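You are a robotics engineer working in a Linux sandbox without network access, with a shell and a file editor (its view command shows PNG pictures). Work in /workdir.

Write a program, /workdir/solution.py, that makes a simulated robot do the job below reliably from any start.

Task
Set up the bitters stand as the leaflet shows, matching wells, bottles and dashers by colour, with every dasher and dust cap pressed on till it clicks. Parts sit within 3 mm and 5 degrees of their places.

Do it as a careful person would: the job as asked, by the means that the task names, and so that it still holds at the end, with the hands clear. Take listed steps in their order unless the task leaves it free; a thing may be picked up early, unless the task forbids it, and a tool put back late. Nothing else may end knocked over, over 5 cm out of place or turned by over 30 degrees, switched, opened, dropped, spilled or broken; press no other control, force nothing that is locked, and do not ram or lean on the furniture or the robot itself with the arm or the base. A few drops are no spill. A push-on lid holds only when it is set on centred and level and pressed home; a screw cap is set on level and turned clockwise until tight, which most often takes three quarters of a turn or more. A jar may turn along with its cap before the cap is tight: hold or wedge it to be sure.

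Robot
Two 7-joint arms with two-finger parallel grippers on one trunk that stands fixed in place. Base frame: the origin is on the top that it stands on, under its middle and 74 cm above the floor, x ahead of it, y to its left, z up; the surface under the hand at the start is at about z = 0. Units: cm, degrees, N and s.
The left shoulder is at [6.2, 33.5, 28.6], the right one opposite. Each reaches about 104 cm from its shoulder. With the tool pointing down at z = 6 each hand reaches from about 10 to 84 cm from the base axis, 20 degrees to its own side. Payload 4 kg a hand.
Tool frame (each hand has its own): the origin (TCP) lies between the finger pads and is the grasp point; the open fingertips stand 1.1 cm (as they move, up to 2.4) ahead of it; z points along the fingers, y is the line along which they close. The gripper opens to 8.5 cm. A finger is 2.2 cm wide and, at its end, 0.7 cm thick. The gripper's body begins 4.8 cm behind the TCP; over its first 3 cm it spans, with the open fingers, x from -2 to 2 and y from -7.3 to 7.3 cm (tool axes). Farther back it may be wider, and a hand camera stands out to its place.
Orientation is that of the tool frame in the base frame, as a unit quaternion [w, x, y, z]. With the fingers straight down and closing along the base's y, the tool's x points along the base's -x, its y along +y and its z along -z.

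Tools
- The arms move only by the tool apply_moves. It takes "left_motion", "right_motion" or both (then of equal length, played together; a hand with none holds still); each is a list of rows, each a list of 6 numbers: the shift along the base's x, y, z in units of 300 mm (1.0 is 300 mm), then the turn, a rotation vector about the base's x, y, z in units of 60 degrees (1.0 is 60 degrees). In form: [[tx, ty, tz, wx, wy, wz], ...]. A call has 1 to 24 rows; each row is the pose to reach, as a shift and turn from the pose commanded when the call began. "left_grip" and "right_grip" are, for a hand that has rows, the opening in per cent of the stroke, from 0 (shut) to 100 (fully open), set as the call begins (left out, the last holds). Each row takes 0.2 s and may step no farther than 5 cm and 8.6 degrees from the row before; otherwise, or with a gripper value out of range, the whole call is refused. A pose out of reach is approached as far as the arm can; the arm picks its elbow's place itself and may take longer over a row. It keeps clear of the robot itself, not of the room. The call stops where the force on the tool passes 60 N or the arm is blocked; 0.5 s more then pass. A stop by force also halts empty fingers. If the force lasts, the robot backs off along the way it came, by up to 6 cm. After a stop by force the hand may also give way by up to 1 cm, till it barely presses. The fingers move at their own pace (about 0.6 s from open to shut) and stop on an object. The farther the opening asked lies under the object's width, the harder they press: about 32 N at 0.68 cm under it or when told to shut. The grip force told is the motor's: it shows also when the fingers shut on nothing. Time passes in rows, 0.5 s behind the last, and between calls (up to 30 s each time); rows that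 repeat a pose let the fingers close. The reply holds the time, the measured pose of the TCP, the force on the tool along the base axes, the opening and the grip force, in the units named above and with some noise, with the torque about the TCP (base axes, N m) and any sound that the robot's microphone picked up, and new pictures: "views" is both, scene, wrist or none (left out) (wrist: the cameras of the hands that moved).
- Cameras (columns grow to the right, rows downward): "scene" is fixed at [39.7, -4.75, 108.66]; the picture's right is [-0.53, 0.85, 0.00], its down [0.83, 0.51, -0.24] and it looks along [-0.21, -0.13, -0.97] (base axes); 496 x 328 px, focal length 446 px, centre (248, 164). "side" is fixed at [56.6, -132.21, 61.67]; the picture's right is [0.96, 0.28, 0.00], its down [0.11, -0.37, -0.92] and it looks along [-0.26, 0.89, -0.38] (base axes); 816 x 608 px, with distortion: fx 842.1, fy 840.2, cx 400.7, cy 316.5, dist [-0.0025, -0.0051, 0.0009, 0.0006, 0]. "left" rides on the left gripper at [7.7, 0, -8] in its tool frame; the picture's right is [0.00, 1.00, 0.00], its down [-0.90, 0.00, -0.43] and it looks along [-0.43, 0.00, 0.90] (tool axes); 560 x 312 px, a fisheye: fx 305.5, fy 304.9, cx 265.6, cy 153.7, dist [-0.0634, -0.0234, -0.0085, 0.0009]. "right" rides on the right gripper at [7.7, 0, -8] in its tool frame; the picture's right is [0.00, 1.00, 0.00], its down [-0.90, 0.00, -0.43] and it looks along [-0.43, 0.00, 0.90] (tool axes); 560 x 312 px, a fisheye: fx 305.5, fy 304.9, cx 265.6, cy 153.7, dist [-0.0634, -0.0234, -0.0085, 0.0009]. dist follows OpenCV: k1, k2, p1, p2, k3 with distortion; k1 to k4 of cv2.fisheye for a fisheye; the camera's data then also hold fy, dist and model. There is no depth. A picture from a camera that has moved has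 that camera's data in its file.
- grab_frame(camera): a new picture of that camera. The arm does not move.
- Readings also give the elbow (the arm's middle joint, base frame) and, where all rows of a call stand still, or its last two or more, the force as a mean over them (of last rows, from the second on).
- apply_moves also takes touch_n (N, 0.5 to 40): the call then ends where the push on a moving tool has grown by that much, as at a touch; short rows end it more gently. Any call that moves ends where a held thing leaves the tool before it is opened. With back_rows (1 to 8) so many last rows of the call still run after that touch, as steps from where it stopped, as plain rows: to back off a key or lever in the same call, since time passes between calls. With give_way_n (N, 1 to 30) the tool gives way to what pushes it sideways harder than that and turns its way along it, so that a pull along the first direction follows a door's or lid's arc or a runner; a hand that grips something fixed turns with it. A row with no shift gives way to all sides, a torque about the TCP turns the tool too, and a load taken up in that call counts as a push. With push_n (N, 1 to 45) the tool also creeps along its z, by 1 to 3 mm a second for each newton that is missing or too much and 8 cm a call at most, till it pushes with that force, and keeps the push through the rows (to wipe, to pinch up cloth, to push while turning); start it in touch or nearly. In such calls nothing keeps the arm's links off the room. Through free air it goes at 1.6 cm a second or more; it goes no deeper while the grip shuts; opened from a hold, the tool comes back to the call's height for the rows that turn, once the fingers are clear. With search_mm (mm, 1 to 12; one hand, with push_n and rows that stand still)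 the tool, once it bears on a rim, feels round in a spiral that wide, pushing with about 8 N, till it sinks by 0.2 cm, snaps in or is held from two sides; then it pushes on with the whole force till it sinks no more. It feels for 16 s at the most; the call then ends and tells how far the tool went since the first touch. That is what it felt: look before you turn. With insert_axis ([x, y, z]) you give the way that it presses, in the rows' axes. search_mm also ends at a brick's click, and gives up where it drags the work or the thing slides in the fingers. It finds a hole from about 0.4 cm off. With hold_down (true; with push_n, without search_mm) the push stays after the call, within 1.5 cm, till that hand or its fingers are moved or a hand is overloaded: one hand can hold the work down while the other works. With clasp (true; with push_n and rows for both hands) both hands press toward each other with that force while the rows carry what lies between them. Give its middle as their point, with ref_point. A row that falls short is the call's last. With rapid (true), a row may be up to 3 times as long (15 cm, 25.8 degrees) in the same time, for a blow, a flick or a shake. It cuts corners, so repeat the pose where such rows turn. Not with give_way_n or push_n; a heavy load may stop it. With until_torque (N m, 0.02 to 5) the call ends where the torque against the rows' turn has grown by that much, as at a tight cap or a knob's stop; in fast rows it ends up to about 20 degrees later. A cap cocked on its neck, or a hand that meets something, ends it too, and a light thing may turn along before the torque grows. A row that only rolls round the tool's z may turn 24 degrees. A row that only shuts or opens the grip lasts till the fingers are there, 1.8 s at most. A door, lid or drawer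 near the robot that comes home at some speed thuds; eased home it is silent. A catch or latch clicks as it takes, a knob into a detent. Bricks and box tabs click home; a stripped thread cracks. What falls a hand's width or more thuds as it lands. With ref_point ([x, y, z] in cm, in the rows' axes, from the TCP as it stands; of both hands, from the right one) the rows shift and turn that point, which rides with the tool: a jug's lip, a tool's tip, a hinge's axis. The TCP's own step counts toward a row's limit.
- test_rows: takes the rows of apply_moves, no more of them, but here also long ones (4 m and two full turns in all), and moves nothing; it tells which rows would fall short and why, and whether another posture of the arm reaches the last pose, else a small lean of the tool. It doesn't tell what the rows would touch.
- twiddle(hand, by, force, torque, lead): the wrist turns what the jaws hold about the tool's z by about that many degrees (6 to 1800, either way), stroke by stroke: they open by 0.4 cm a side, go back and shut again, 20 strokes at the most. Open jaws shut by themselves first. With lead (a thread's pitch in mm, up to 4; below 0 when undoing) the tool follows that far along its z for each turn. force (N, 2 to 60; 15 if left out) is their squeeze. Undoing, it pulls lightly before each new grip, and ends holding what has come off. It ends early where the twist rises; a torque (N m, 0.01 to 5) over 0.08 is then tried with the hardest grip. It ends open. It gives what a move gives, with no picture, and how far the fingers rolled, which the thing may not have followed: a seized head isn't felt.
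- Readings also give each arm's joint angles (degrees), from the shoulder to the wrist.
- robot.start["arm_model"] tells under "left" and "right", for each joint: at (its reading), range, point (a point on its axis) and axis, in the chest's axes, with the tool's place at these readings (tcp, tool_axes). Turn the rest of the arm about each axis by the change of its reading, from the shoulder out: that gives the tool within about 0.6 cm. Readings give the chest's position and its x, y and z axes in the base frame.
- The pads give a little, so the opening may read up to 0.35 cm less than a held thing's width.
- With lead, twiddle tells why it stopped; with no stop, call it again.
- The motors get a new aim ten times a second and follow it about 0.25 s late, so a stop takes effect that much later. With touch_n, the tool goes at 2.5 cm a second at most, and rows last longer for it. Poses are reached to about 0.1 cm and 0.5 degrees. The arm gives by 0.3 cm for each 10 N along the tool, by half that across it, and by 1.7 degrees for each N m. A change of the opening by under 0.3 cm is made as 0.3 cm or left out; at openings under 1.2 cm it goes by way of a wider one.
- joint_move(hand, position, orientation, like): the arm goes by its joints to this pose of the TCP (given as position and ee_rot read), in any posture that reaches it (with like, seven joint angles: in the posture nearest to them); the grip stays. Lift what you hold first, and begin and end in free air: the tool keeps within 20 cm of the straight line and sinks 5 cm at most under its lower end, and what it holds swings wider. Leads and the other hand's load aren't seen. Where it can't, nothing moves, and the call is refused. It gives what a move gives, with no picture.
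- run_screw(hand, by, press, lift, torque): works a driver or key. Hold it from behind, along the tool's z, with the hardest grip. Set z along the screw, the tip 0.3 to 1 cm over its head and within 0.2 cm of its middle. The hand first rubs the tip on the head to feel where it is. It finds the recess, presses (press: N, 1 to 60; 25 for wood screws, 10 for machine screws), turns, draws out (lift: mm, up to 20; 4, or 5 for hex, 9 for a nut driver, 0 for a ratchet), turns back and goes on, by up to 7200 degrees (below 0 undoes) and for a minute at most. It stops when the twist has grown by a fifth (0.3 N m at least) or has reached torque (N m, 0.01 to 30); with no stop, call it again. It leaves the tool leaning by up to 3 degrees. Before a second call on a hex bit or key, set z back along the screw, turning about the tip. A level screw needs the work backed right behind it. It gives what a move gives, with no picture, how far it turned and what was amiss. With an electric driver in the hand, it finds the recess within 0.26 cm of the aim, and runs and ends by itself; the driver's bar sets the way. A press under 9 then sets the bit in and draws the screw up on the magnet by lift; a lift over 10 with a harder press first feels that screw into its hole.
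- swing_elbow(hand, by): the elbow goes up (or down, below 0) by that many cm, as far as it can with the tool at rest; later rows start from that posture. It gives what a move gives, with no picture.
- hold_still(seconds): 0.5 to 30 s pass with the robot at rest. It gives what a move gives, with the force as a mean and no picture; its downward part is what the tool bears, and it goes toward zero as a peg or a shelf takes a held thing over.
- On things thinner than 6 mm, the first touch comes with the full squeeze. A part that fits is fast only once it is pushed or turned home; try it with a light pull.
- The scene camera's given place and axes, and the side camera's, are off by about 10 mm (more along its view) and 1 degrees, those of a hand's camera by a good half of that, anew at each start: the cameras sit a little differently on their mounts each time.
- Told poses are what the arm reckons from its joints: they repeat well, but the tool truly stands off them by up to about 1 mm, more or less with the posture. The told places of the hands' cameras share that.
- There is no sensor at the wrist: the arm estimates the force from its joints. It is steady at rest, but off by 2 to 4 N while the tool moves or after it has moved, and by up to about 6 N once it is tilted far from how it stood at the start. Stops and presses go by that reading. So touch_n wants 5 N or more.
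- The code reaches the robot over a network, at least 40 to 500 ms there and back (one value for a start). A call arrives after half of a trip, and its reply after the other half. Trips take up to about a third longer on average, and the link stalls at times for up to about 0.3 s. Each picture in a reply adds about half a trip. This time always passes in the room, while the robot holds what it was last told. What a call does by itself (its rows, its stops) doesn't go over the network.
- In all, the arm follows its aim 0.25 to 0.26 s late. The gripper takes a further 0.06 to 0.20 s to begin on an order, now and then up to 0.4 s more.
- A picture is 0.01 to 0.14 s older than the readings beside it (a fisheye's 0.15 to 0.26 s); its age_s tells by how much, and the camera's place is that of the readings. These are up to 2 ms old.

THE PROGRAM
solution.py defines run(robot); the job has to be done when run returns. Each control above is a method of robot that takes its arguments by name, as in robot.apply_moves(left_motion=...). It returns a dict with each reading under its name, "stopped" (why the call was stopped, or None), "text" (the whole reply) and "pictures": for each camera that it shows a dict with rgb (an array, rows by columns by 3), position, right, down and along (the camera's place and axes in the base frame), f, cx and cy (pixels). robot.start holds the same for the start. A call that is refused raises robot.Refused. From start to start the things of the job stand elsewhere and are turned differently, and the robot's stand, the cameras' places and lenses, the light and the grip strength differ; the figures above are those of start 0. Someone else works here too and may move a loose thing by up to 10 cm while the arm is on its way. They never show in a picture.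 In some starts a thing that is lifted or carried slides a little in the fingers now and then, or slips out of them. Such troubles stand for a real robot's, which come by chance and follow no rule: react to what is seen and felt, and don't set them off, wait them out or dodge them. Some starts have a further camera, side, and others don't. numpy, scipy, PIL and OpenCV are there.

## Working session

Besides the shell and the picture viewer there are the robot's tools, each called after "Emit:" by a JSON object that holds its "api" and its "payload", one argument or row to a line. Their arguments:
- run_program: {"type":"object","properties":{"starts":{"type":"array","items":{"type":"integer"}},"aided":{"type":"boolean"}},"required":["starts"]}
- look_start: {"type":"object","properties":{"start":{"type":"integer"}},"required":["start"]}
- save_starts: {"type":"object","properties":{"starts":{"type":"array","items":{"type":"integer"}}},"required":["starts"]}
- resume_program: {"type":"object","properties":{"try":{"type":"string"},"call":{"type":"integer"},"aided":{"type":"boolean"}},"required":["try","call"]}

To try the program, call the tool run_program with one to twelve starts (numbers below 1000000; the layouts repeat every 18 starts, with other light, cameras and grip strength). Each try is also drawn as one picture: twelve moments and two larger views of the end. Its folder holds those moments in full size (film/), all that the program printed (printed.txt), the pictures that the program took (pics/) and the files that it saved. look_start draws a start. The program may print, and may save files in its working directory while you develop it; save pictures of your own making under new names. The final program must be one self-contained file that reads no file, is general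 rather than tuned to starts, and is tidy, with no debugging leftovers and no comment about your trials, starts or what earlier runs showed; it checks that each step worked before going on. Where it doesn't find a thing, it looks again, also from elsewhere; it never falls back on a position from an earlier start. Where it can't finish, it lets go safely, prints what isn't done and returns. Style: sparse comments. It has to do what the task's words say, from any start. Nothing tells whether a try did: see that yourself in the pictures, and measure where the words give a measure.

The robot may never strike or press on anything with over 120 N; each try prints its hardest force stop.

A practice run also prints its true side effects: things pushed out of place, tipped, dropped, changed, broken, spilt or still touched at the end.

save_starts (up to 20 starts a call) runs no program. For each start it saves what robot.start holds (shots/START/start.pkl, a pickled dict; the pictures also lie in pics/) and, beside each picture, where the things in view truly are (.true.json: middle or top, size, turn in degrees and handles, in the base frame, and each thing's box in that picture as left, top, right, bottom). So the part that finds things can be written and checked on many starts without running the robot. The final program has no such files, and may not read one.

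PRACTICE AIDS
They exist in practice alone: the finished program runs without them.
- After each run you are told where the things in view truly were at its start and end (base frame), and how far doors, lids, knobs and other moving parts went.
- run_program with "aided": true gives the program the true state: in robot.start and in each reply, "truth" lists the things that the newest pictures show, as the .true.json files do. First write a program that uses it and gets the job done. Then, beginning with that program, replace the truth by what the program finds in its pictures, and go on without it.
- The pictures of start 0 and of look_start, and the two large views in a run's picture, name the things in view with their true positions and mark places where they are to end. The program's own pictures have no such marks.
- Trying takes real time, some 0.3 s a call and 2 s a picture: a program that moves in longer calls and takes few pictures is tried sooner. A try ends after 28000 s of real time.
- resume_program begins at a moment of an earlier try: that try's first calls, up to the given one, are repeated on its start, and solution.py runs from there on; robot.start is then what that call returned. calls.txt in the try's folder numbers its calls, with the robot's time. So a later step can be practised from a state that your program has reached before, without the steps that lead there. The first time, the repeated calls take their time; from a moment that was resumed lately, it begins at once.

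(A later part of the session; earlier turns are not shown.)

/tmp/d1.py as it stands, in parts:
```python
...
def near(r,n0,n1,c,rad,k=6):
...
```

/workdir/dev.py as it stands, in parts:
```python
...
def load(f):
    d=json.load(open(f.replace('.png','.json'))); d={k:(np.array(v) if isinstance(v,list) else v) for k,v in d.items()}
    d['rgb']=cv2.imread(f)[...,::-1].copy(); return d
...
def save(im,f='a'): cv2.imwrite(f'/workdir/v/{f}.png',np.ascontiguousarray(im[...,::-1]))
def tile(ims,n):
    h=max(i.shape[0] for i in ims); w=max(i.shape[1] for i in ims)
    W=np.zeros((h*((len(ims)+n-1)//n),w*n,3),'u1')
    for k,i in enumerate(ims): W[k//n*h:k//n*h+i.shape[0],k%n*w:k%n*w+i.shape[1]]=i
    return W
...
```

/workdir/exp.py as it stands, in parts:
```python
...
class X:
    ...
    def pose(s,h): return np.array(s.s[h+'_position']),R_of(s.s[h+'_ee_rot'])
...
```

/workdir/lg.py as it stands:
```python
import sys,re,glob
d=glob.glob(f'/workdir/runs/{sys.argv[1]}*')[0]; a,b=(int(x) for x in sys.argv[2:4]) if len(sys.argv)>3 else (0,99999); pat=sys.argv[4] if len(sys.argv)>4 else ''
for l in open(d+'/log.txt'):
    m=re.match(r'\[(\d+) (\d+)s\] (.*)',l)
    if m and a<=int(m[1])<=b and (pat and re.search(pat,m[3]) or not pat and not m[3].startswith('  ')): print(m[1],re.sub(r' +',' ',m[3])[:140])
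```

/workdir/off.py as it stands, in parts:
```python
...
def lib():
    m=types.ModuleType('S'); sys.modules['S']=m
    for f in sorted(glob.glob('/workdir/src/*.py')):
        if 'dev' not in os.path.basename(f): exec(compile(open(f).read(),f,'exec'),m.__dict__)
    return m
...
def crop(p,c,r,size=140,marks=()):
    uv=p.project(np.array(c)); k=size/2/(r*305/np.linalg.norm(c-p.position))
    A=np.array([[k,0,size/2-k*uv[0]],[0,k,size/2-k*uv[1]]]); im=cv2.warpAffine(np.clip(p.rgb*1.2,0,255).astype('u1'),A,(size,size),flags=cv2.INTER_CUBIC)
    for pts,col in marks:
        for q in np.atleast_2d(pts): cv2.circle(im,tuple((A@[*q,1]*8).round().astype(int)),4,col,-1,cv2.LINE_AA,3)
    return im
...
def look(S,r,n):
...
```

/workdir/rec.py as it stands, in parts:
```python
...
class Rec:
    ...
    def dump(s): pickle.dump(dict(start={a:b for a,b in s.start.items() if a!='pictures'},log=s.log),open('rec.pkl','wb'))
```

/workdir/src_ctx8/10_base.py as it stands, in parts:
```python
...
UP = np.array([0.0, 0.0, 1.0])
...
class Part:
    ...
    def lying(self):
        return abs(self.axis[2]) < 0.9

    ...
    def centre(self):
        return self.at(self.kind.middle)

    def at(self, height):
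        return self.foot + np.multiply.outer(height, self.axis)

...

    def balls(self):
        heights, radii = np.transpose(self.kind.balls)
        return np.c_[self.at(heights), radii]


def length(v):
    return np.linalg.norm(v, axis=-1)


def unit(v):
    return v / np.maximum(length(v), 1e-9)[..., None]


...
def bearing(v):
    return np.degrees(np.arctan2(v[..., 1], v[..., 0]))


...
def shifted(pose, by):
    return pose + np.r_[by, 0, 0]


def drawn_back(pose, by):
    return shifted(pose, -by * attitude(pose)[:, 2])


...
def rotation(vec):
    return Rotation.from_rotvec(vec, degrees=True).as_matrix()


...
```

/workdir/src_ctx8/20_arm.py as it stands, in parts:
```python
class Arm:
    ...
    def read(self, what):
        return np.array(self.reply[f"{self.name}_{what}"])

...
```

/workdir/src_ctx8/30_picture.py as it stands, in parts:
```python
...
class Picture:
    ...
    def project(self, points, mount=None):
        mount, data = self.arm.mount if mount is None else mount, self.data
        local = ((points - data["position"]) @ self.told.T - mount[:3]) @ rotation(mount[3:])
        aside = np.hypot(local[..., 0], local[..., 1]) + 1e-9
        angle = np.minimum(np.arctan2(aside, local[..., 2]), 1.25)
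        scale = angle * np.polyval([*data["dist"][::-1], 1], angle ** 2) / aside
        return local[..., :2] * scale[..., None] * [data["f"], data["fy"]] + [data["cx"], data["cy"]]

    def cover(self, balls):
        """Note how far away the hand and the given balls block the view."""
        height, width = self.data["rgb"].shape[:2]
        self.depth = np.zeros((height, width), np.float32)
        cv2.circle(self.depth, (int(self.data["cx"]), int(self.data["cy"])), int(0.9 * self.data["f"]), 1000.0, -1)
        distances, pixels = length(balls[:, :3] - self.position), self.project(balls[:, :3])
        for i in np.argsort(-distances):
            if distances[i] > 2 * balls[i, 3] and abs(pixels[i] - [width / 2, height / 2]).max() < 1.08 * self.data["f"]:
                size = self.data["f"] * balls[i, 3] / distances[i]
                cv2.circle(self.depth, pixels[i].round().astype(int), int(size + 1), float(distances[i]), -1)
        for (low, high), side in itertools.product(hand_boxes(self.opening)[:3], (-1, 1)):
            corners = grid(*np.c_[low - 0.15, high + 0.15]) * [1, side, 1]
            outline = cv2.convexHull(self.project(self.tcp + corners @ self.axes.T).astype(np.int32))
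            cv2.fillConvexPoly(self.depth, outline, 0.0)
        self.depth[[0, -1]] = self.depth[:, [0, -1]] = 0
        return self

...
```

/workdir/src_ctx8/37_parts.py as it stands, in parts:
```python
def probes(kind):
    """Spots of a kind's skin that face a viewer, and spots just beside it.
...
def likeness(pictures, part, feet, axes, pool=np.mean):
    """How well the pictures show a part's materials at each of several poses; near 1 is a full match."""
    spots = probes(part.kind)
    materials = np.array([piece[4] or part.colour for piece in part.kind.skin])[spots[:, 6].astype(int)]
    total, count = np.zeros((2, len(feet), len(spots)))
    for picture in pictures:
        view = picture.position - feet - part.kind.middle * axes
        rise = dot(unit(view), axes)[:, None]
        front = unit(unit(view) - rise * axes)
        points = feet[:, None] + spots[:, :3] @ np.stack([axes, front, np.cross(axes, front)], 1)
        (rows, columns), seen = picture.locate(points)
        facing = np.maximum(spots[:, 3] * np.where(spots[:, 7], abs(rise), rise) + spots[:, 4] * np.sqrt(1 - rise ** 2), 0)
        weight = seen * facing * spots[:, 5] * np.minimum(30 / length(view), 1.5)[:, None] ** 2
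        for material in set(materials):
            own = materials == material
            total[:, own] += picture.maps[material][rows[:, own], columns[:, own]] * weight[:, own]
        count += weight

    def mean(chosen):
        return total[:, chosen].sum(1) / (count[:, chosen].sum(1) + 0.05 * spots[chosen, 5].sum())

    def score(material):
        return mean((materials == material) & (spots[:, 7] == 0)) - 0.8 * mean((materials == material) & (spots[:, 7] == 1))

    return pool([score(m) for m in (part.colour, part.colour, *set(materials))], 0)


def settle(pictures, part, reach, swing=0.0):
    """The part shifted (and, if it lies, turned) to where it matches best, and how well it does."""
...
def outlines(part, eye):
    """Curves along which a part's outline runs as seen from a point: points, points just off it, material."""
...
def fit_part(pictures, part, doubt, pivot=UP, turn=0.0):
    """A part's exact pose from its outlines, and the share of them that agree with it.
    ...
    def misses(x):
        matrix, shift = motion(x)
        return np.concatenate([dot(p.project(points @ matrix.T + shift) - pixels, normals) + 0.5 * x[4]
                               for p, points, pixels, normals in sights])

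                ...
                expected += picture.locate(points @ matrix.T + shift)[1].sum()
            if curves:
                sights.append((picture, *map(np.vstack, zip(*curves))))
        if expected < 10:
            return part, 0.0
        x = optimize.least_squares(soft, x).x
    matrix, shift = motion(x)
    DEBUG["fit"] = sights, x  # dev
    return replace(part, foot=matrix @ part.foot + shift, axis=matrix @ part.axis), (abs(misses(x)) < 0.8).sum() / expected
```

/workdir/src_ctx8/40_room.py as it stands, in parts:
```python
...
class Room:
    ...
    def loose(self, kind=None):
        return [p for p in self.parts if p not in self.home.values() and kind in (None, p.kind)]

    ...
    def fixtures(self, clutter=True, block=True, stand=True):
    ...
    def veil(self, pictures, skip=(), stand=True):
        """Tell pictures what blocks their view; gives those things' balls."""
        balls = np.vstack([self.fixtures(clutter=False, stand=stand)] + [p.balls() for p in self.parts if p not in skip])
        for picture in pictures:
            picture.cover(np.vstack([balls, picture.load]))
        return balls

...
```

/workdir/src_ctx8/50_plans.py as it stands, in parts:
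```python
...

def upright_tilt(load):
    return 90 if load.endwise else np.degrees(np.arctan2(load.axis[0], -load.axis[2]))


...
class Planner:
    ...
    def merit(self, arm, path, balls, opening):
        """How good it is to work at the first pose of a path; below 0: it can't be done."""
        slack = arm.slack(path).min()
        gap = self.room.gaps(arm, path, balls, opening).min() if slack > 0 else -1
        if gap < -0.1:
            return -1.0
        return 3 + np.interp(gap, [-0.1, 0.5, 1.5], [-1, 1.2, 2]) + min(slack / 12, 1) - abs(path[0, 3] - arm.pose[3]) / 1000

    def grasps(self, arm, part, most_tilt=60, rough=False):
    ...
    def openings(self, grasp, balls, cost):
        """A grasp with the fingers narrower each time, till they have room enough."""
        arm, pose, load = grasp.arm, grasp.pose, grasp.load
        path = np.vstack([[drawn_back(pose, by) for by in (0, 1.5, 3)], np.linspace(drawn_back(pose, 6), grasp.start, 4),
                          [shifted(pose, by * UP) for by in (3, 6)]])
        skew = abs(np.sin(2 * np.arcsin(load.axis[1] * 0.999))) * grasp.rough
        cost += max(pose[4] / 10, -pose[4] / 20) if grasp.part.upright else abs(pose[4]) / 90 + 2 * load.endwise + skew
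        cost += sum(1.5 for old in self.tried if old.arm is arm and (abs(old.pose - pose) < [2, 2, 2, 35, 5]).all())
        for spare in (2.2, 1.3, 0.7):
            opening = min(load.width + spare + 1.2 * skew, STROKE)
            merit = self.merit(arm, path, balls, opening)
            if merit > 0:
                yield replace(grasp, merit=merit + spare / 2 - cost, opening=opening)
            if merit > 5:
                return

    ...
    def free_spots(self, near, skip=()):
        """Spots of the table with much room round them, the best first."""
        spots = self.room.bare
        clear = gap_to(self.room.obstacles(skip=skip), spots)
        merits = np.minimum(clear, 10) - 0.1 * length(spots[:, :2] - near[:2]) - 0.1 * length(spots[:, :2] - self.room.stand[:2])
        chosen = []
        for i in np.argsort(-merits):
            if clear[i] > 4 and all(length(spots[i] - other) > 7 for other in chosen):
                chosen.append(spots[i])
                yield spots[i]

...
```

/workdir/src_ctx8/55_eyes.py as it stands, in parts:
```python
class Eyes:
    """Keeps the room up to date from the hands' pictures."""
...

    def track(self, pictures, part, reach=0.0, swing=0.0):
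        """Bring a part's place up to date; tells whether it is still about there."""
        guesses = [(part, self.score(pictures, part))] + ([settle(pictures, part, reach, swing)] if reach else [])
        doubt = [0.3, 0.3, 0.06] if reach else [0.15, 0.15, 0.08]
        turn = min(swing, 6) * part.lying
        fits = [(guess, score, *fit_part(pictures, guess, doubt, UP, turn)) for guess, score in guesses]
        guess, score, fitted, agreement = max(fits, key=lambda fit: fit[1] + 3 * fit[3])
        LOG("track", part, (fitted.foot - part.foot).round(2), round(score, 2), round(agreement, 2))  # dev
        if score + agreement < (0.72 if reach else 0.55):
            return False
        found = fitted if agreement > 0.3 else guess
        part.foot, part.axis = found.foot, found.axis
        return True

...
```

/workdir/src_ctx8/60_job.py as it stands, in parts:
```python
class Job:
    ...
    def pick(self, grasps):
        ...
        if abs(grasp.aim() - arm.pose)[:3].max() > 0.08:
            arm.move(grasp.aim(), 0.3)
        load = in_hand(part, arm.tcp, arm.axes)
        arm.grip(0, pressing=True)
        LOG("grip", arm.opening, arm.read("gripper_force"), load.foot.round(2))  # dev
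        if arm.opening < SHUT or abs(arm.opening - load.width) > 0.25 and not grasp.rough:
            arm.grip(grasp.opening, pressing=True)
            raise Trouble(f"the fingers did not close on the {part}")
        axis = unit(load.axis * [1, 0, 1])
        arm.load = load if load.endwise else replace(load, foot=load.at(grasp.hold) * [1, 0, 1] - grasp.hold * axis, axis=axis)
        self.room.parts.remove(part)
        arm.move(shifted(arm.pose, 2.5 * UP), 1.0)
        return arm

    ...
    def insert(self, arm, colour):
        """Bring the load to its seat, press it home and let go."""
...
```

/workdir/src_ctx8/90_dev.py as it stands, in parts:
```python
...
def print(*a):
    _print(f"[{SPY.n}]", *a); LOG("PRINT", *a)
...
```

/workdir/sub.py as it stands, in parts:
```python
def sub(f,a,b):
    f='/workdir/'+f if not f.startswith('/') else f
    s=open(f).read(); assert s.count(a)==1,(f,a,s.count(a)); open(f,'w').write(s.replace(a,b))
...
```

```bash
cd /workdir && cat off.py dev.py /tmp/d1.py /tmp/g3.py; python3 lg.py 040_start120 398 425 | cut -c1-170
```

```text
"offline helpers: recorded runs"
import sys, glob, pickle, os, importlib, types, time
import numpy as np, cv2
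from dev import load, tile, save
np.set_printoptions(precision=2,suppress=True,linewidth=200)
def lib():
    m=types.ModuleType('S'); sys.modules['S']=m
    for f in sorted(glob.glob('/workdir/src/*.py')):
        if 'dev' not in os.path.basename(f): exec(compile(open(f).read(),f,'exec'),m.__dict__)
    return m
RUNS={int(d.split('start')[1]):d for d in glob.glob('/workdir/runs/01[456]_start*')}
def raw(d):
    fs=sorted(f for f in glob.glob(d+'/pics/*.png') if f.endswith(('left.png','right.png')))
    return [(int(os.path.basename(f).split('_')[0]),'left' if 'left' in os.path.basename(f) else 'right',load(f)) for f in fs]
def things(d): return pickle.load(open(d+'/truth.pkl','rb'))
class FakeArm:
    def __init__(s,name): s.name=name; s.mount=np.zeros(6); s.gain=None; s.opening=8.5; s.load=None; s.shoulder=np.array([6.2,33.5 if name=='left' else -33.5,28.6])
_c,_s=np.cos(np.radians(25.3)),np.sin(np.radians(25.3))
def camtool():
    st=pickle.load(open('/workdir/shots/0/start.pkl','rb')); p=st['pictures']['right']
    from scipy.spatial.transform import Rotation as R
    A=R.from_quat(np.roll(st['right_ee_rot'],-1)).as_matrix()
    return np.array([p['right'],p['down'],p['along']])@A,(np.array(p['position'])-st['right_position'])@A
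CT=camtool()
def pictures(S,d):
    arms={n:FakeArm(n) for n in('left','right')}; out=[]; R=raw(d)
    for n,a in arms.items(): a.gain=S.wood_gain([p['rgb'] for k,c,p in R if c==n][:5])
    for k,c,p in R:
        a=arms[c]; told=np.array([p['right'],p['down'],p['along']]); a.axes=told.T@CT[0]; a.tcp=p['position']-a.axes@CT[1]
        q=S.Picture(a,p); q.n=k; out.append(q.cover(np.zeros((0,4))))
    return arms,out
def true_parts(S,T):
    out=[]
    for t in T:
        n=t['name']; c=np.array(t['centre'],float)
        k=S.BOTTLE if 'bottle' in n else S.DASHER if 'dasher' in n else S.CAP if n=='dust cap' else None
        if k is None: continue
        h={'bottle':13.5,'dasher':5.9,'dust cap':2.1}[k.name]/2
        ax=S.UP.copy() if t['tilt']<30 else S.heading(t['yaw']+90)
        p=S.Part(k,n.split()[0] if k is not S.CAP else 'black',c-h*ax,ax)
        if p.upright: p.foot[2]=t['foot_top_z'][0]
        if not any(q.kind is k and S.length(q.foot-p.foot)<.5 for q in out): out.append(p)
    return out
def place(T,n):
    t=[t for t in T if t['name']==n]
    return np.r_[t[0]['centre'][:2],t[0]['yaw']] if t else None
def calibrated(S,s):
    M=pickle.load(open('/workdir/mounts.pkl','rb')); arms,P=pictures(S,RUNS[s])
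    for n,a in arms.items(): a.mount=M[s][n]
    return arms,P,things(RUNS[s])
def crop(p,c,r,size=140,marks=()):
    uv=p.project(np.array(c)); k=size/2/(r*305/np.linalg.norm(c-p.position))
    A=np.array([[k,0,size/2-k*uv[0]],[0,k,size/2-k*uv[1]]]); im=cv2.warpAffine(np.clip(p.rgb*1.2,0,255).astype('u1'),A,(size,size),flags=cv2.INTER_CUBIC)
    for pts,col in marks:
        for q in np.atleast_2d(pts): cv2.circle(im,tuple((A@[*q,1]*8).round().astype(int)),4,col,-1,cv2.LINE_AA,3)
    return im
def phase_a(P): return [p for a in {p.arm for p in P} for p in [q for q in P if q.arm is a][:5]]
def rundir(r): return glob.glob(f'/workdir/runs/{r}*')[0]
def room_of(S,st,start=None):
    class R: pass
    r=R(); r.start=dict(pickle.load(open('/workdir/shots/0/start.pkl','rb')),arm_model=st['model']); arms=[S.Arm(r,n) for n in('left','right')]
    room=S.Room(arms); K={k.name:k for k in S.KINDS}
    for k in "stand block leaflet wall clutter bare tall".split(): setattr(room,k,st.get(k,room.tall))
    for kind,colour,foot,axis,well in st['parts']:
        room.parts.append(S.Part(K[kind],colour,foot,axis))
        if well: room.home[K[kind],well]=room.parts[-1]
    for a,(m,g) in zip(arms,st['arms']): a.mount,a.gain=m,g
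    if room.wall is not None: room.settle_arms()
    return room,arms
def looks(d): return sorted(int(os.path.basename(f)[:-4]) for f in glob.glob(d+'/pics/*.pkl'))
def look(S,r,n):
    "picture and room at look n of run r"
    d=rundir(r); k=looks(d).index(n)
    fs=sorted((f for f in glob.glob(d+'/pics/*.png') if not os.path.basename(f).startswith('000') and f.endswith(('left.png','right.png'))),key=lambda f:int(os.path.basename(f).split('_')[0]))
    p=load(fs[k]); name='left' if 'left' in os.path.basename(fs[k]) else 'right'
    st,opening,ld=pickle.load(open(f'{d}/pics/{n:03d}.pkl','rb')); room,arms=room_of(S,st)
    a=FakeArm(name); a.mount,a.gain=st['arms'][name=='right']; a.opening=opening
    told=np.array([p['right'],p['down'],p['along']]); a.axes=told.T@CT[0]; a.tcp=p['position']-a.axes@CT[1]
    if ld:
        a.load=S.Part({k.name:k for k in S.KINDS}[ld[0]],*ld[1:]); a.carried=lambda:S.replace(a.load,foot=a.tcp+a.axes@a.load.foot,axis=a.axes@a.load.axis)
    return S.Picture(a,p),room
def setpose(S,arm,pose):
    from scipy.spatial.transform import Rotation as R
    arm.pose=arm.unwound(pose); arm.reply=dict(arm.reply); arm.reply[arm.name+'_position']=arm.pose[:3]; arm.reply[arm.name+'_elbow']=arm.elbow(arm.pose)
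    arm.reply[arm.name+'_ee_rot']=np.roll(R.from_matrix(S.attitude(arm.pose)).as_quat(),1); arm.can_follow=lambda p:True
def state_before(r,n):
    f=[f for f in sorted(glob.glob(rundir(r)+'/state_*.pkl')) if int(f[-8:-4])<=n][-1]; return pickle.load(open(f,'rb'))
import numpy as np, json, cv2, pickle, glob
from scipy.spatial.transform import Rotation as Ro
np.set_printoptions(precision=3,suppress=True,linewidth=200)
def load(f):
    d=json.load(open(f.replace('.png','.json'))); d={k:(np.array(v) if isinstance(v,list) else v) for k,v in d.items()}
    d['rgb']=cv2.imread(f)[...,::-1].copy(); return d
def proj(p,P):
    P=np.asarray(P,float)-p['position']; x,y,z=P@p['right'],P@p['down'],P@p['along']
    k=p.get('dist')
    if p.get('model')=='fisheye':
        r=np.hypot(x,y)+1e-9; t=np.arctan2(r,z); t2=t*t; s=t*(1+t2*(k[0]+t2*(k[1]+t2*(k[2]+t2*k[3]))))/r; a,b=x*s,y*s
    else:
        a,b=x/z,y/z
        if k is not None:
            r=a*a+b*b; s=1+r*(k[0]+r*(k[1]+r*k[4])); a,b=a*s+2*k[2]*a*b+k[3]*(r+2*a*a),b*s+k[2]*(r+2*b*b)+2*k[3]*a*b
    return np.stack([p['cx']+p['f']*a,p['cy']+p.get('fy',p['f'])*b],-1)
def truth(s):
    T={}
    for f in glob.glob(f'/workdir/shots/{s}/pics/*.true.json'):
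        for t in json.load(open(f))['things']: T[(t['name'],tuple(t['centre']))]=t
    return list(T.values())
def plane(p,c,w,z0,z1,ppc=60,grid=1):
    "picture resampled on the vertical plane through c facing the camera"
    d=np.array(c[:2])-p['position'][:2]; d/=np.linalg.norm(d); u=np.array([d[1],-d[0],0])
    U,Z=np.meshgrid(np.arange(-w,w,1/ppc),np.arange(z1,z0,-1/ppc))
    uv=proj(p,np.array([c[0],c[1],0])+U[...,None]*u+Z[...,None]*np.array([0,0,1.])).astype('f4')
    im=cv2.remap(p['rgb'],uv[...,0],uv[...,1],cv2.INTER_CUBIC)
    im=(255*(im/255.)**0.7).astype('u1'); o=im.copy()
    for z in np.arange(np.ceil(z0),z1,grid):
        y=int((z1-z)*ppc); cv2.line(o,(0,y),(im.shape[1],y),(0,255,255),1); cv2.putText(im,'%g'%z,(2,y),0,.45,(255,255,255),1)
    for x in np.arange(-np.floor(w),w,grid): cv2.line(o,(int((x+w)*ppc),0),(int((x+w)*ppc),im.shape[0]),(0,255,255),1)
    return cv2.addWeighted(im,.75,o,.25,0)
def save(im,f='a'): cv2.imwrite(f'/workdir/v/{f}.png',np.ascontiguousarray(im[...,::-1]))
def tile(ims,n):
    h=max(i.shape[0] for i in ims); w=max(i.shape[1] for i in ims)
    W=np.zeros((h*((len(ims)+n-1)//n),w*n,3),'u1')
    for k,i in enumerate(ims): W[k//n*h:k//n*h+i.shape[0],k%n*w:k%n*w+i.shape[1]]=i
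    return W
def top(p,c,yaw,wx,wy,z,ppc=40):
    u=np.array([np.cos(np.radians(yaw)),np.sin(np.radians(yaw)),0]); v=np.array([-u[1],u[0],0])
    U,V=np.meshgrid(np.arange(-wx,wx,1/ppc),np.arange(wy,-wy,-1/ppc))
    uv=proj(p,np.array([c[0],c[1],z])+U[...,None]*u+V[...,None]*v).astype('f4')
    im=cv2.remap(p['rgb'],uv[...,0],uv[...,1],cv2.INTER_CUBIC); o=im.copy()
    for x in np.arange(-np.floor(wx),wx,1): cv2.line(o,(int((x+wx)*ppc),0),(int((x+wx)*ppc),im.shape[0]),(0,255,255),1); cv2.putText(im,'%g'%x,(int((x+wx)*ppc),12),0,.4,(255,255,255),1)
    for y in np.arange(-np.floor(wy),wy,1): cv2.line(o,(0,int((y+wy)*ppc)),(im.shape[1],int((y+wy)*ppc)),(0,255,255),1)
    return cv2.addWeighted(im,.8,o,.2,0)
from off import *
import sys
S=lib()
def near(r,n0,n1,c,rad,k=6):
    out=[]
    for n in looks(rundir(r)):
        if n0<=n<=n1:
            p,room=look(S,r,n); p.cover(np.zeros((0,4)))
            if p.locate(np.array(c))[1]:
                im=crop(p,c,rad,180); cv2.putText(im,str(n),(2,12),0,.45,(255,255,0),1); out.append((S.length(p.position-c),im))
    out.sort(key=lambda t:t[0]); out=[o[1] for o in out[:k]]
    return out+[np.zeros((180,180,3),'u1')]*(k-len(out))
if __name__=='__main__':
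    save(tile(near('031_start59',180,312,[38.4,4.4,9],11)+near('031_start66',580,870,[34.2,-16.8,5.3],6)+near('031_start68',311,506,[4.9,2.1,1.4],9),6))
from off import *
import re
S=lib(); M=[]; S.LOG=lambda *a: M.append(a)
def picks(r):
    L=open(rundir(r)+'/log.txt').read().splitlines()
    for i,l in enumerate(L):
        m=re.search(r'\] pick (\w+) (dasher) \w+ \[(.*?)\]',l)
        if not m: continue
        T=[x for x in L[i+1:i+12] if '] track' in x or 'PRINT' in x or '] pick' in x][:2]
        if len(T)<2 or not all('] track' in t for t in T): continue
        ns=[int(t.split()[0][1:]) for t in T]; g=next((x for x in L[i+1:i+8] if '] grip' in x),'] grip 0').split('grip')[1].split()[0]
        p1,room=look(S,r,ns[0]); part=[q for q in room.loose() if q.kind is S.DASHER and q.colour==m[1]][0]
        yield ns,p1,look(S,r,ns[1])[0],room,part,np.array(m[3].split(),float),float(g)
if __name__=='__main__':
  ims=[]
  for r in sys.argv[2:]:
    for ns,p1,p2,room,part,pose,g in picks(r):
        if not part.lying: continue
        e=S.Eyes(None,room); b0=S.bearing(part.axis); w=lambda a:(a+180)%360-180
        hand=(S.bearing(p2.axes[:,1])-b0+45)%90-45
        out=[]
        for P in ([p1],[p1,p2]):
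            ok=e.track(P,part,.9,40 if len(P)==1 else 0); out.append(f'{w(S.bearing(part.axis)-b0):5.1f} {M[-1][4]:.2f}{"" if ok else "!"}')
        print(r[-11:],ns[0],f'tilt {pose[4]:4.0f} along {S.unit(p2.position-part.centre)@part.axis:5.2f} hand {hand:5.1f} grip {g}',*out)
        if abs(pose[4])>=30 and len(ims)<int(sys.argv[1]):
            for p,pts,pix,nor in S.DEBUG['fit'][0]:
                im=crop(p,part.at(3),3.6,170,[(p.project(c[0]),(255,0,0)) for c in S.outlines(part,p.position)]); cv2.putText(im,str(ns[0]),(2,12),0,.45,(255,255,0),1); ims.append(im)
  if ims: save(tile(ims,6))
398 grip 2.8 20.7 [-1.3 0.04 3.09]
406 load [0.02 0.03 0.01] 0.0 0.44 2.8
409 set down 0.10546232332188676 1.3
416 pick green dasher right [ 21. 3. 3.6 105. 0. ] 4.8 10.8
417 track green dasher [0.18 0.27 0.01] 0.35 0.7
420 track green dasher [-0.01 -0.02 -0.02] 0.81 0.75
421 grip 2.69 20.9 [0.02 0.02 3.7 ]
```

```bash
cd /workdir && cat > /tmp/h1.py <<'E'
from off import *
S=lib()
ims=[]
r='040_start120'
for n in (385,389,393,397):
    p,room=look(S,r,n); part=[q for q in room.loose() if q.kind is S.DASHER and q.colour=='green'][0]
    b=S.bearing(part.axis); e=S.Eyes(None,room)
    im0=crop(p,part.at(3),5,240,[(p.project(c[0]),(255,0,0)) for c in S.outlines(part,p.position)])
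    ok=e.track([p],part,.9,40)
    im=crop(p,part.at(3),5,240,[(p.project(c[0]),(255,0,0)) for c in S.outlines(part,p.position)])
    print(n,round(b,1),round(S.bearing(part.axis),1),part.centre,'cam',p.position, S.unit(p.position-part.centre)@part.axis)
    ims+=[im0,im]
save(tile(ims[::2]+ims[1::2],4))
E
./py /tmp/h1.py
```

```text
385 59.9 22.6 [ 10.61 -14.39   1.34] cam [15.97  2.07 27.3 ] 0.36107985668273596
389 22.6 69.4 [ 10.56 -14.49   1.34] cam [20.76 -2.6  27.17] 0.48696849856130175
393 69.4 68.6 [ 10.54 -14.51   1.33] cam [15.22  2.18 27.26] 0.5529061085586237
397 68.6 60.5 [ 10.45 -14.85   1.3 ] cam [14.58 -2.75  2.33] 0.9794388650513483
```

View /workdir/v/a.png

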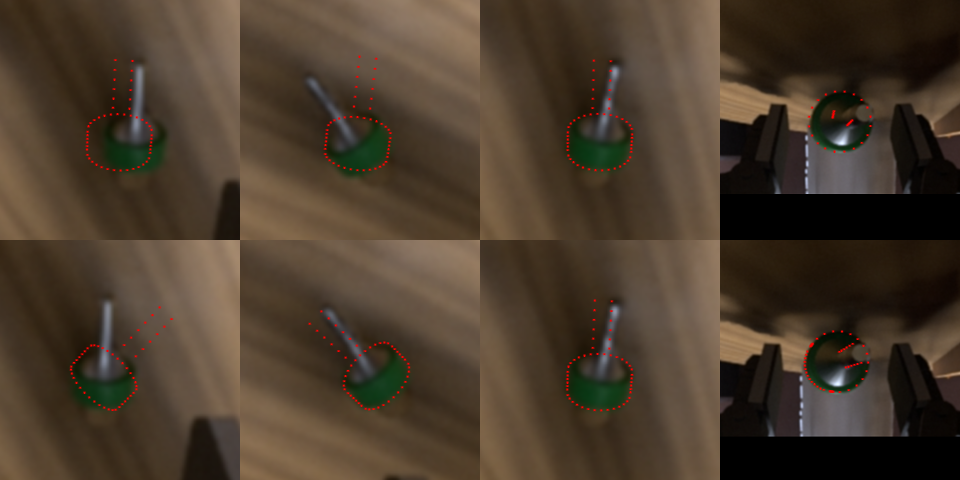

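```bash
cd /workdir && ls runs/040_start120 | grep -v state_; ls -d runs/0[3-4]* | tr '\n' ' '; df -h /workdir | tail -1; head -c 600 runs/040_start120/printed.txt; ls runs/040_start120/film | head -30
```

```text
calls.txt
film
film.png
log.txt
pics
printed.txt
solution.py
runs/030_start54 runs/030_start55 runs/030_start56 runs/030_start57 runs/030_start58 runs/030_start59 runs/030_start60 runs/030_start61 runs/030_start62 runs/030_start63 runs/030_start64 runs/030_start65 runs/031_start55 runs/031_start56 runs/031_start57 runs/031_start59 runs/031_start62 runs/031_start66 runs/031_start67 runs/031_start68 runs/032_start55 runs/032_start56 runs/032_start57 runs/032_start59 runs/032_start62 runs/032_start66 runs/032_start67 runs/032_start68 runs/033_start54 runs/033_start55 runs/033_start57 runs/033_start58 runs/033_start59 runs/033_start60 runs/033_start62 runs/033_start63 runs/034_start54 runs/034_start56 runs/034_start60 runs/034_start61 runs/034_start64 runs/034_start65 runs/035_start61 runs/036_start61 runs/037_start73 runs/037_start74 runs/037_start75 runs/037_start77 runs/037_start80 runs/037_start87 runs/037_start88 runs/037_start89 runs/039_start100 runs/039_start102 runs/039_start89 runs/039_start93 runs/039_start97 runs/039_start98 runs/040_start110 runs/040_start111 runs/040_start115 runs/040_start116 runs/040_start118 runs/040_start120 runs/040_start125 /dev/vda        252G  5.4G   76G   7% /
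[553] end: home 12, sim 904s real 1311s cpu 95s
00_0s.png
01_36s.png
02_59s.png
03_96s.png
04_145s.png
05_212s.png
06_296s.png
07_364s.png
08_501s.png
09_697s.png
10_774s.png
11_904s.png
```

```bash
cd /workdir && cat > /tmp/h2.py <<'E'
from off import *
import re, copy
sys.path.insert(0,'/tmp')
import g3
S=g3.S; M=g3.M
def turned(part,deg):
    axis=S.rotation(deg*S.UP)@part.axis
    return S.replace(part,foot=part.centre-part.kind.middle*axis,axis=axis)
def track2(e,pictures,part,reach,swing,step=10):
    guesses=[(part,e.score(pictures,part))]+[S.settle(pictures,turned(part,t),reach) for t in np.arange(-swing,swing+1,step)]
    fits=[(g,s,*S.fit_part(pictures,g,[.3,.3,.06],S.UP,6)) for g,s in guesses]
    g,s,f,a=max(fits,key=lambda f:f[1]+3*f[3])
    part.foot,part.axis=f.foot,f.axis
    return s,a
if __name__=='__main__':
  cases=[]
  for d in sorted(glob.glob('/workdir/runs/03[79]_*')+glob.glob('/workdir/runs/040_*')+glob.glob('/workdir/runs/030_*')):
    r=os.path.basename(d)
    if not os.path.exists(d+'/log.txt'): continue
    L=open(d+'/log.txt').read().splitlines()
    for i,l in enumerate(L):
        m=re.search(r'\] pick (\w+) (dasher) \w+ \[(.*?)\]',l)
        if m and i+1<len(L) and '] track' in L[i+1]:
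            n=int(L[i+1].split()[0][1:])
            try: p,room=look(S,r,n)
            except Exception as ex: continue
            part=[q for q in room.loose() if q.kind is S.DASHER and q.colour==m[1]][0]
            if part.lying and float(m[3].split()[4])>-100: cases.append((r,n,m[1]))
  pickle.dump(cases,open('/tmp/lying.pkl','wb')); print(len(cases))
  w=lambda a:(a+180)%360-180
  for r,n,c in cases:
    p,room=look(S,r,n); part=[q for q in room.loose() if q.kind is S.DASHER and q.colour==c][0]; e=S.Eyes(None,room)
    f0,a0=part.foot.copy(),part.axis.copy(); rng=np.random.default_rng(1); A=[];B=[]; t0=time.time()
    for k in range(5):
        q=turned(S.replace(part,foot=f0+np.r_[rng.uniform(-.6,.6,2),0],axis=a0),rng.uniform(-15,15))
        part.foot,part.axis=q.foot.copy(),q.axis.copy(); e.track([p],part,.9,40); A.append(w(S.bearing(part.axis)-S.bearing(a0)))
        part.foot,part.axis=q.foot.copy(),q.axis.copy(); s,a=track2(e,[p],part,.9,40); B.append(w(S.bearing(part.axis)-S.bearing(a0)))
    print(r[-11:],n,c,f'{S.unit(p.position-part.centre)@part.axis:5.2f}',np.round(A).astype(int),np.round(B).astype(int),f'{s:.2f} {a:.2f} {time.time()-t0:.1f}s')
E
./py /tmp/h2.py
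```

```text
70
030_start61 304 yellow -0.85 [ 2  8  3  8 -7] [8 8 3 2 8] 0.43 0.72 3.5s
030_start61 355 yellow -0.71 [1 1 1 1 1] [1 1 1 1 1] 0.63 0.79 3.5s
030_start61 379 yellow  0.86 [-7 -6 -7 -7 -6] [ 4 -3  4  4  4] 0.62 0.74 3.7s
030_start64 322 purple  0.72 [0 0 0 0 0] [0 0 0 0 0] 0.65 0.85 4.0s
037_start75 335 yellow  0.87 [ 4  4 -7 -2 -2] [-8  9 10  9 -7] 0.61 0.70 3.4s
037_start75 392 purple -0.29 [-5 -7  0  0  0] [ 0  0  0 -5  0] 0.69 0.72 3.7s
037_start75 420 purple  0.87 [-5 -8 -4  2 -5] [2 3 2 2 2] 0.65 0.81 3.2s
037_start80 300 yellow  0.72 [9 4 9 4 4] [9 0 3 3 0] 0.69 0.79 2.6s
037_start89 401 green -0.32 [1 1 1 1 1] [ 1  1  1 -7  1] 0.72 0.51 2.5s
037_start89 431 purple -0.31 [0 0 0 0 0] [0 0 0 0 0] 0.68 0.79 2.5s
037_start89 461 green  0.46 [ 2  2  2 -3  2] [-3 -3 -3 -3  3] 0.79 0.83 2.9s
037_start89 526 purple  0.88 [ -8 -31 -20  -7  -8] [-8 -8 -8 -8 -8] 0.52 0.83 2.6s
39_start100 331 purple  0.70 [-10   2   7   7  -9] [1 2 2 1 1] 0.66 0.77 2.7s
39_start100 446 purple  0.02 [ 1 26  2  2  2] [2 2 2 2 2] 0.78 0.96 2.8s
39_start100 477 purple -0.25 [0 0 0 0 0] [0 0 0 1 0] 0.80 0.89 3.0s
39_start100 502 purple -0.26 [32 32 32 32 32] [32 32 32 32 32] 0.75 0.70 3.3s
39_start100 526 purple -0.41 [ -1  40  40 -13   0] [34 40 40 -1 39] 0.76 0.81 3.0s
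39_start100 552 purple  0.83 [19 19 19 19 19] [23 23 24 24 19] 0.71 0.81 2.1s
39_start102 281 red -0.28 [1 1 1 1 1] [1 1 1 1 1] 0.81 0.79 3.0s
39_start102 305 green  0.05 [1 1 1 1 1] [1 1 1 1 1] 0.81 0.91 3.4s
39_start102 335 red  0.50 [-30 -30 -29 -30 -30] [-24 -24 -20 -20 -24] 0.73 0.79 3.8s
39_start102 366 green -0.05 [-13 -13 -13 -13 -13] [-13 -13 -13 -13 -13] 0.79 0.89 2.6s
39_start102 397 red  0.65 [-17 -23 -17 -27 -17] [-27 -23 -28 -27 -27] 0.70 0.74 2.5s
39_start102 420 green  0.87 [-15   4   3 -46  31] [ 3 -4  3  3  3] 0.53 0.77 2.5s
39_start102 474 red  0.87 [-7 -6 -6  2 -6] [-7 -6 -7 -6 -7] 0.62 0.91 3.3s
039_start89 394 green -0.32 [0 0 0 0 0] [0 0 0 0 0] 0.68 0.81 3.5s
039_start89 433 green -0.30 [14 -3  0 12  0] [1 1 0 1 1] 0.69 0.58 2.5s
039_start89 468 purple -0.33 [-2 -2 -1 -2 -2] [-2  8 -2 -2 -2] 0.71 0.57 2.3s
039_start89 492 green -0.30 [18 18 17 17 18] [18 18 18 18 18] 0.73 0.83 2.3s
039_start89 524 purple -0.01 [-14 -14 -14 -14 -14] [-14 -14 -14 -14 -14] 0.77 0.96 2.3s
039_start89 548 green -0.30 [-15 -15 -15 -15 -15] [-15 -16 -15 -15 -15] 0.71 0.81 2.5s
039_start89 576 purple  0.46 [3 3 3 2 3] [ 3  3  3  3 -3] 0.76 0.79 2.4s
039_start89 629 green  0.88 [-54 -24 -15  37 -15] [ 3  4 -3 -3 -3] 0.59 0.68 2.3s
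039_start93 347 yellow  0.03 [1 1 1 1 1] [1 1 1 1 1] 0.86 0.94 2.3s
039_start93 373 yellow -0.41 [34 27 27 27 28] [26 26 26 27 26] 0.75 0.77 2.6s
039_start93 421 yellow -0.04 [-6 -1 -1  1 -1] [-1 -1 -1 -1 -1] 0.73 0.70 3.3s
039_start93 450 yellow  0.04 [1 1 1 1 1] [0 1 1 1 1] 0.81 0.91 2.7s
039_start93 478 yellow  0.43 [-9 -3 -3 -3 -3] [-3 -3  3 -3  3] 0.76 0.68 2.9s
039_start93 499 yellow  0.24 [43 43 43 43 35] [33 38 39 34 35] 0.73 0.68 2.9s
039_start93 542 yellow  0.85 [-6 -2 -6 -3 -6] [-11 -11   2 -11  -6] 0.71 0.62 2.4s
039_start93 589 yellow  0.51 [-5 -2 -1  4  4] [ 4 -2 -1  4  5] 0.76 0.72 2.5s
039_start93 611 yellow  0.87 [ -1 -10   7   7  -2] [ 8  8  8  8 -3] 0.62 0.68 2.6s
039_start97 303 yellow -0.24 [-1 -1 -1 -1 -1] [-1 -1 -1 -1 -1] 0.82 0.77 2.7s
039_start97 329 yellow  0.04 [-15 -14 -14 -14 -14] [-15 -15 -15 -15 -15] 0.76 0.92 2.5s
039_start97 352 yellow -0.07 [-15 -15 -15 -15 -15] [-16 -15 -15 -15 -15] 0.76 0.94 2.7s
039_start97 379 yellow  0.05 [14 14 14 14 14] [14 14 14 14 14] 0.79 0.96 2.7s
039_start97 408 yellow  0.72 [20 18 19 29 19] [18 15 18 18 20] 0.74 0.72 2.7s
039_start97 431 yellow  0.71 [-3 -3 -3 -4 -3] [-3 -3 -8  0 -3] 0.66 0.74 2.2s
039_start98 301 yellow -0.20 [2 2 2 2 2] [2 2 2 2 2] 0.86 0.72 2.3s
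039_start98 353 yellow  0.70 [-1 -1 -2 -2 -1] [-2 -7 -8 -2 -7] 0.69 0.68 2.3s
039_start98 377 yellow  0.72 [-8 28 -3 -3 -3] [ 1 -3  1 -3  1] 0.68 0.74 2.1s
039_start98 406 yellow -0.31 [-9 -7 -7 -9 -8] [-13  -8  -8  -8 -11] 0.76 0.70 2.5s
039_start98 429 yellow -0.51 [-4 -3 -3 -3 -3] [-4 -4 -4 -3 -4] 0.69 0.77 2.4s
039_start98 456 yellow  0.87 [-3 -3  4 -3 -3] [-3 12  4 -3  4] 0.68 0.70 2.0s
40_start111 324 yellow  0.43 [ 3  3  3 -2 -2] [-3 -3 -3 -3 -3] 0.78 0.77 2.4s
40_start115 297 yellow -0.23 [0 1 0 0 0] [0 1 0 0 1] 0.86 0.75 2.3s
40_start115 321 yellow  0.01 [-27 -27 -27 -27 -27] [-27 -27 -27 -27 -28] 0.83 0.87 2.6s
40_start115 333 yellow  0.31 [ 3  4  3  2 -3] [ 0 -2 -2 -2 -2] 0.85 0.74 2.4s
40_start116 304 yellow  0.39 [2 2 2 2 2] [ 2  2 -4  1 -4] 0.75 0.74 2.6s
40_start118 389 purple  0.29 [1 1 1 1 1] [1 1 1 1 1] 0.78 0.74 2.7s
40_start120 283 red  0.25 [-1 -1 -1 -1 -1] [ 1 -1 -1 -2 -1] 0.75 0.72 2.7s
40_start120 308 green -0.28 [-1  0  0 -1  0] [-1  0  0  0  0] 0.53 0.77 2.5s
40_start120 336 red  0.34 [ 4 33  4  4  0] [4 4 4 4 4] 0.74 0.81 2.2s
40_start120 385 green  0.55 [-41  -2   2 -34 -45] [-2 -2 -3  2  2] 0.61 0.74 2.3s
40_start120 389 green  0.51 [30 47 34 46 46] [35 36 35 36 35] 0.62 0.70 2.2s
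40_start120 393 green  0.55 [ -9  -6  -6 -17 -18] [-12  -6 -12 -16  -6] 0.61 0.72 2.4s
40_start125 289 green -0.32 [0 0 0 0 0] [0 0 0 0 0] 0.71 0.83 2.5s
40_start125 317 purple -0.26 [-2 -2 -2 -2 -2] [-2 -2 -2 -2 10] 0.68 0.51 2.7s
40_start125 346 green  0.50 [3 3 3 3 3] [ 3 -3 -3 -3 -3] 0.77 0.79 2.4s
40_start125 405 purple  0.30 [2 2 2 2 2] [ 2  2 -4  2  3] 0.68 0.74 2.3s
```

```bash
cd /workdir && cat > /tmp/e1.py <<'E'
import sys; sys.path.insert(0,'/workdir')
from sub import sub
sub('src/10_base.py','''    def balls(self):
        heights, radii''','''    def turned(self, angle):
        """The part turned about the upright through its centre."""
        axis = rotation(angle * UP) @ self.axis
        return replace(self, foot=self.centre - self.kind.middle * axis, axis=axis)

    def balls(self):
        heights, radii''')
sub('src/55_eyes.py','''        guesses = [(part, self.score(pictures, part))] + ([settle(pictures, part, reach, swing)] if reach else [])
        doubt = [0.3, 0.3, 0.06] if reach else [0.15, 0.15, 0.08]
        turn = min(swing, 6) * part.lying
        fits = [(guess, score, *fit_part(pictures, guess, doubt, UP, turn)) for guess, score in guesses]
''','''        swing *= part.lying
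        guesses = [(part, self.score(pictures, part))]
        guesses += [settle(pictures, part.turned(angle), reach) for angle in range(-swing, swing + 1, 10) if reach]
        doubt = [0.3, 0.3, 0.06] if reach else [0.15, 0.15, 0.08]
        fits = [(guess, score, *fit_part(pictures, guess, doubt, UP, min(swing, 6))) for guess, score in guesses]
''')
sub('src/55_eyes.py','def track(self, pictures, part, reach=0.0, swing=0.0):','def track(self, pictures, part, reach=0.0, swing=0):')
# long lines
sub('src/30_picture.py','''        for i in np.argsort(-distances):
            if distances[i] > 2 * balls[i, 3] and abs(pixels[i] - [width / 2, height / 2]).max() < 1.08 * self.data["f"]:
''','''        in_view = abs(pixels - [width / 2, height / 2]).max(1, initial=0) < 1.08 * self.data["f"]
        for i in np.argsort(-distances):
            if in_view[i] and distances[i] > 2 * balls[i, 3]:
''')
sub('src/37_parts.py','''        facing = np.maximum(spots[:, 3] * np.where(spots[:, 7], abs(rise), rise) + spots[:, 4] * np.sqrt(1 - rise ** 2), 0)
        weight = seen * facing * spots[:, 5] * np.minimum(30 / length(view), 1.5)[:, None] ** 2
''','''        facing = spots[:, 3] * np.where(beside, abs(rise), rise) + spots[:, 4] * np.sqrt(1 - rise ** 2)
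        weight = seen * np.maximum(facing, 0) * area * np.minimum(30 / length(view), 1.5)[:, None] ** 2
''')
sub('src/37_parts.py','''    spots = probes(part.kind)
''','''    spots = probes(part.kind)
    area, beside = spots[:, 5], spots[:, 7] > 0
''')
sub('src/37_parts.py','0.05 * spots[chosen, 5].sum())','0.05 * area[chosen].sum())')
sub('src/37_parts.py','''        return mean((materials == material) & (spots[:, 7] == 0)) - 0.8 * mean((materials == material) & (spots[:, 7] == 1))
''','''        return mean((materials == material) & ~beside) - 0.8 * mean((materials == material) & beside)
''')
sub('src/37_parts.py','''    return replace(part, foot=matrix @ part.foot + shift, axis=matrix @ part.axis), (abs(misses(x)) < 0.8).sum() / expected
''','''    agreement = (abs(misses(x)) < 0.8).sum() / expected
    return replace(part, foot=matrix @ part.foot + shift, axis=matrix @ part.axis), agreement
''')
sub('src/40_room.py','''        balls = np.vstack([self.fixtures(clutter=False, stand=stand)] + [p.balls() for p in self.parts if p not in skip])
''','''        parts = [part.balls() for part in self.parts if part not in skip]
        balls = np.vstack([self.fixtures(clutter=False, stand=stand), *parts])
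''')
sub('src/50_plans.py','''        return 3 + np.interp(gap, [-0.1, 0.5, 1.5], [-1, 1.2, 2]) + min(slack / 12, 1) - abs(path[0, 3] - arm.pose[3]) / 1000
''','''        turn = abs(path[0, 3] - arm.pose[3])
        return np.interp(gap, [-0.1, 0.5, 1.5], [2, 4.2, 5]) + min(slack / 12, 1) - turn / 1000
''')
sub('src/50_plans.py','''        path = np.vstack([[drawn_back(pose, by) for by in (0, 1.5, 3)], np.linspace(drawn_back(pose, 6), grasp.start, 4),
                          [shifted(pose, by * UP) for by in (3, 6)]])
''','''        path = np.vstack([[drawn_back(pose, by) for by in (0, 1.5, 3)],
                          np.linspace(drawn_back(pose, 6), grasp.start, 4),
                          [shifted(pose, by * UP) for by in (3, 6)]])
''')
sub('src/50_plans.py','''        merits = np.minimum(clear, 10) - 0.1 * length(spots[:, :2] - near[:2]) - 0.1 * length(spots[:, :2] - self.room.stand[:2])
''','''        way = length(spots[:, :2] - near[:2]) + length(spots[:, :2] - self.room.stand[:2])
        merits = np.minimum(clear, 10) - 0.1 * way
''')
sub('src/60_job.py','''        axis = unit(load.axis * [1, 0, 1])
        arm.load = load if load.endwise else replace(load, foot=load.at(grasp.hold) * [1, 0, 1] - grasp.hold * axis, axis=axis)
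''','''        arm.load = load if load.endwise else centred(load, grasp.hold)
''')
sub('src/50_plans.py','''def upright_tilt(load):''','''def centred(load, hold):
    """A part in the tool frame, after the pads have squared it up between them."""
    axis = unit(load.axis * [1, 0, 1])
    return replace(load, foot=load.at(hold) * [1, 0, 1] - hold * axis, axis=axis)


def upright_tilt(load):''')
E
python3 /tmp/e1.py && python3 build.py && awk 'length > 120 && !/# dev$/ {print FILENAME":"FNR": "length}' src/[1-6]*.py; cat /tmp/all6.sh; head -30 /tmp/t6.py
```

```text
(timeout 570 /workdir/py /tmp/t6.py 18 19 20 21 22 23 24 25 26 > /tmp/o1 2>&1 &  timeout 570 /workdir/py /tmp/t6.py 27 28 29 30 31 32 33 34 35 > /tmp/o2 2>&1; wait); cat /tmp/o1 /tmp/o2 | cut -c1-220
import sys; sys.path.insert(0,'/workdir')
from off import *
import io,contextlib
S=lib()
starts=[int(a) for a in sys.argv[1:]] or sorted(RUNS)
E=[]; M=[]
S.LOG=lambda *a: M.append(a)
for s in starts:
    arms,P,T=calibrated(S,s); TP=true_parts(S,T)
    room=S.Room(list(arms.values())); room.stand=place(T,'bitters stand'); room.leaflet=place(T,'leaflet')
    def cover():
        balls=np.vstack([room.fixtures()]+[p.balls() for p in room.parts]+[S.chain(a.shoulder*[1,1,0],a.shoulder,5.6) for a in room.arms])
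        for p in P: p.cover(balls)
        return balls
    t0=time.time(); o=io.StringIO(); msg=[]
    with contextlib.redirect_stdout(o):
        for kind in (S.BOTTLE,S.DASHER,S.CAP):
            if kind is S.CAP:
                room.block=S.find_block(P,[p for p in room.parts if p.kind is S.DASHER and p.upright and p.foot[2]>.3])
                B=place(T,'drying block'); msg.append('block %s'%(None if room.block is None else ((room.block-B+90)%180-90).round(1)))
            balls=cover()
            for c in (S.COLOURS if kind is not S.CAP else ['black']):
                found=S.find_parts(P,kind,c,balls,room.stand,0,4 if kind is S.CAP else 1)
                room.parts+=found
    for q in TP:
        c=[p for p in room.parts if p.kind is q.kind and p.colour==q.colour]
        if not c: msg.append(f'MISSING {q}'); continue
        p=min(c,key=lambda p:S.length(p.at(p.kind.middle)-q.at(q.kind.middle))); e=S.length(p.at(p.kind.middle)-q.at(q.kind.middle)); a=np.degrees(np.arccos(min(1,abs(p.axis@q.axis))))
        if p.axis@q.axis<-.5: q.foot,q.axis=q.at(5.9),-q.axis; e=S.length(p.centre-q.centre)
        if abs(p.foot[2]-q.foot[2])>.25: msg.append(f'{q} z {p.foot[2]:.2f} for {q.foot[2]}')
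```

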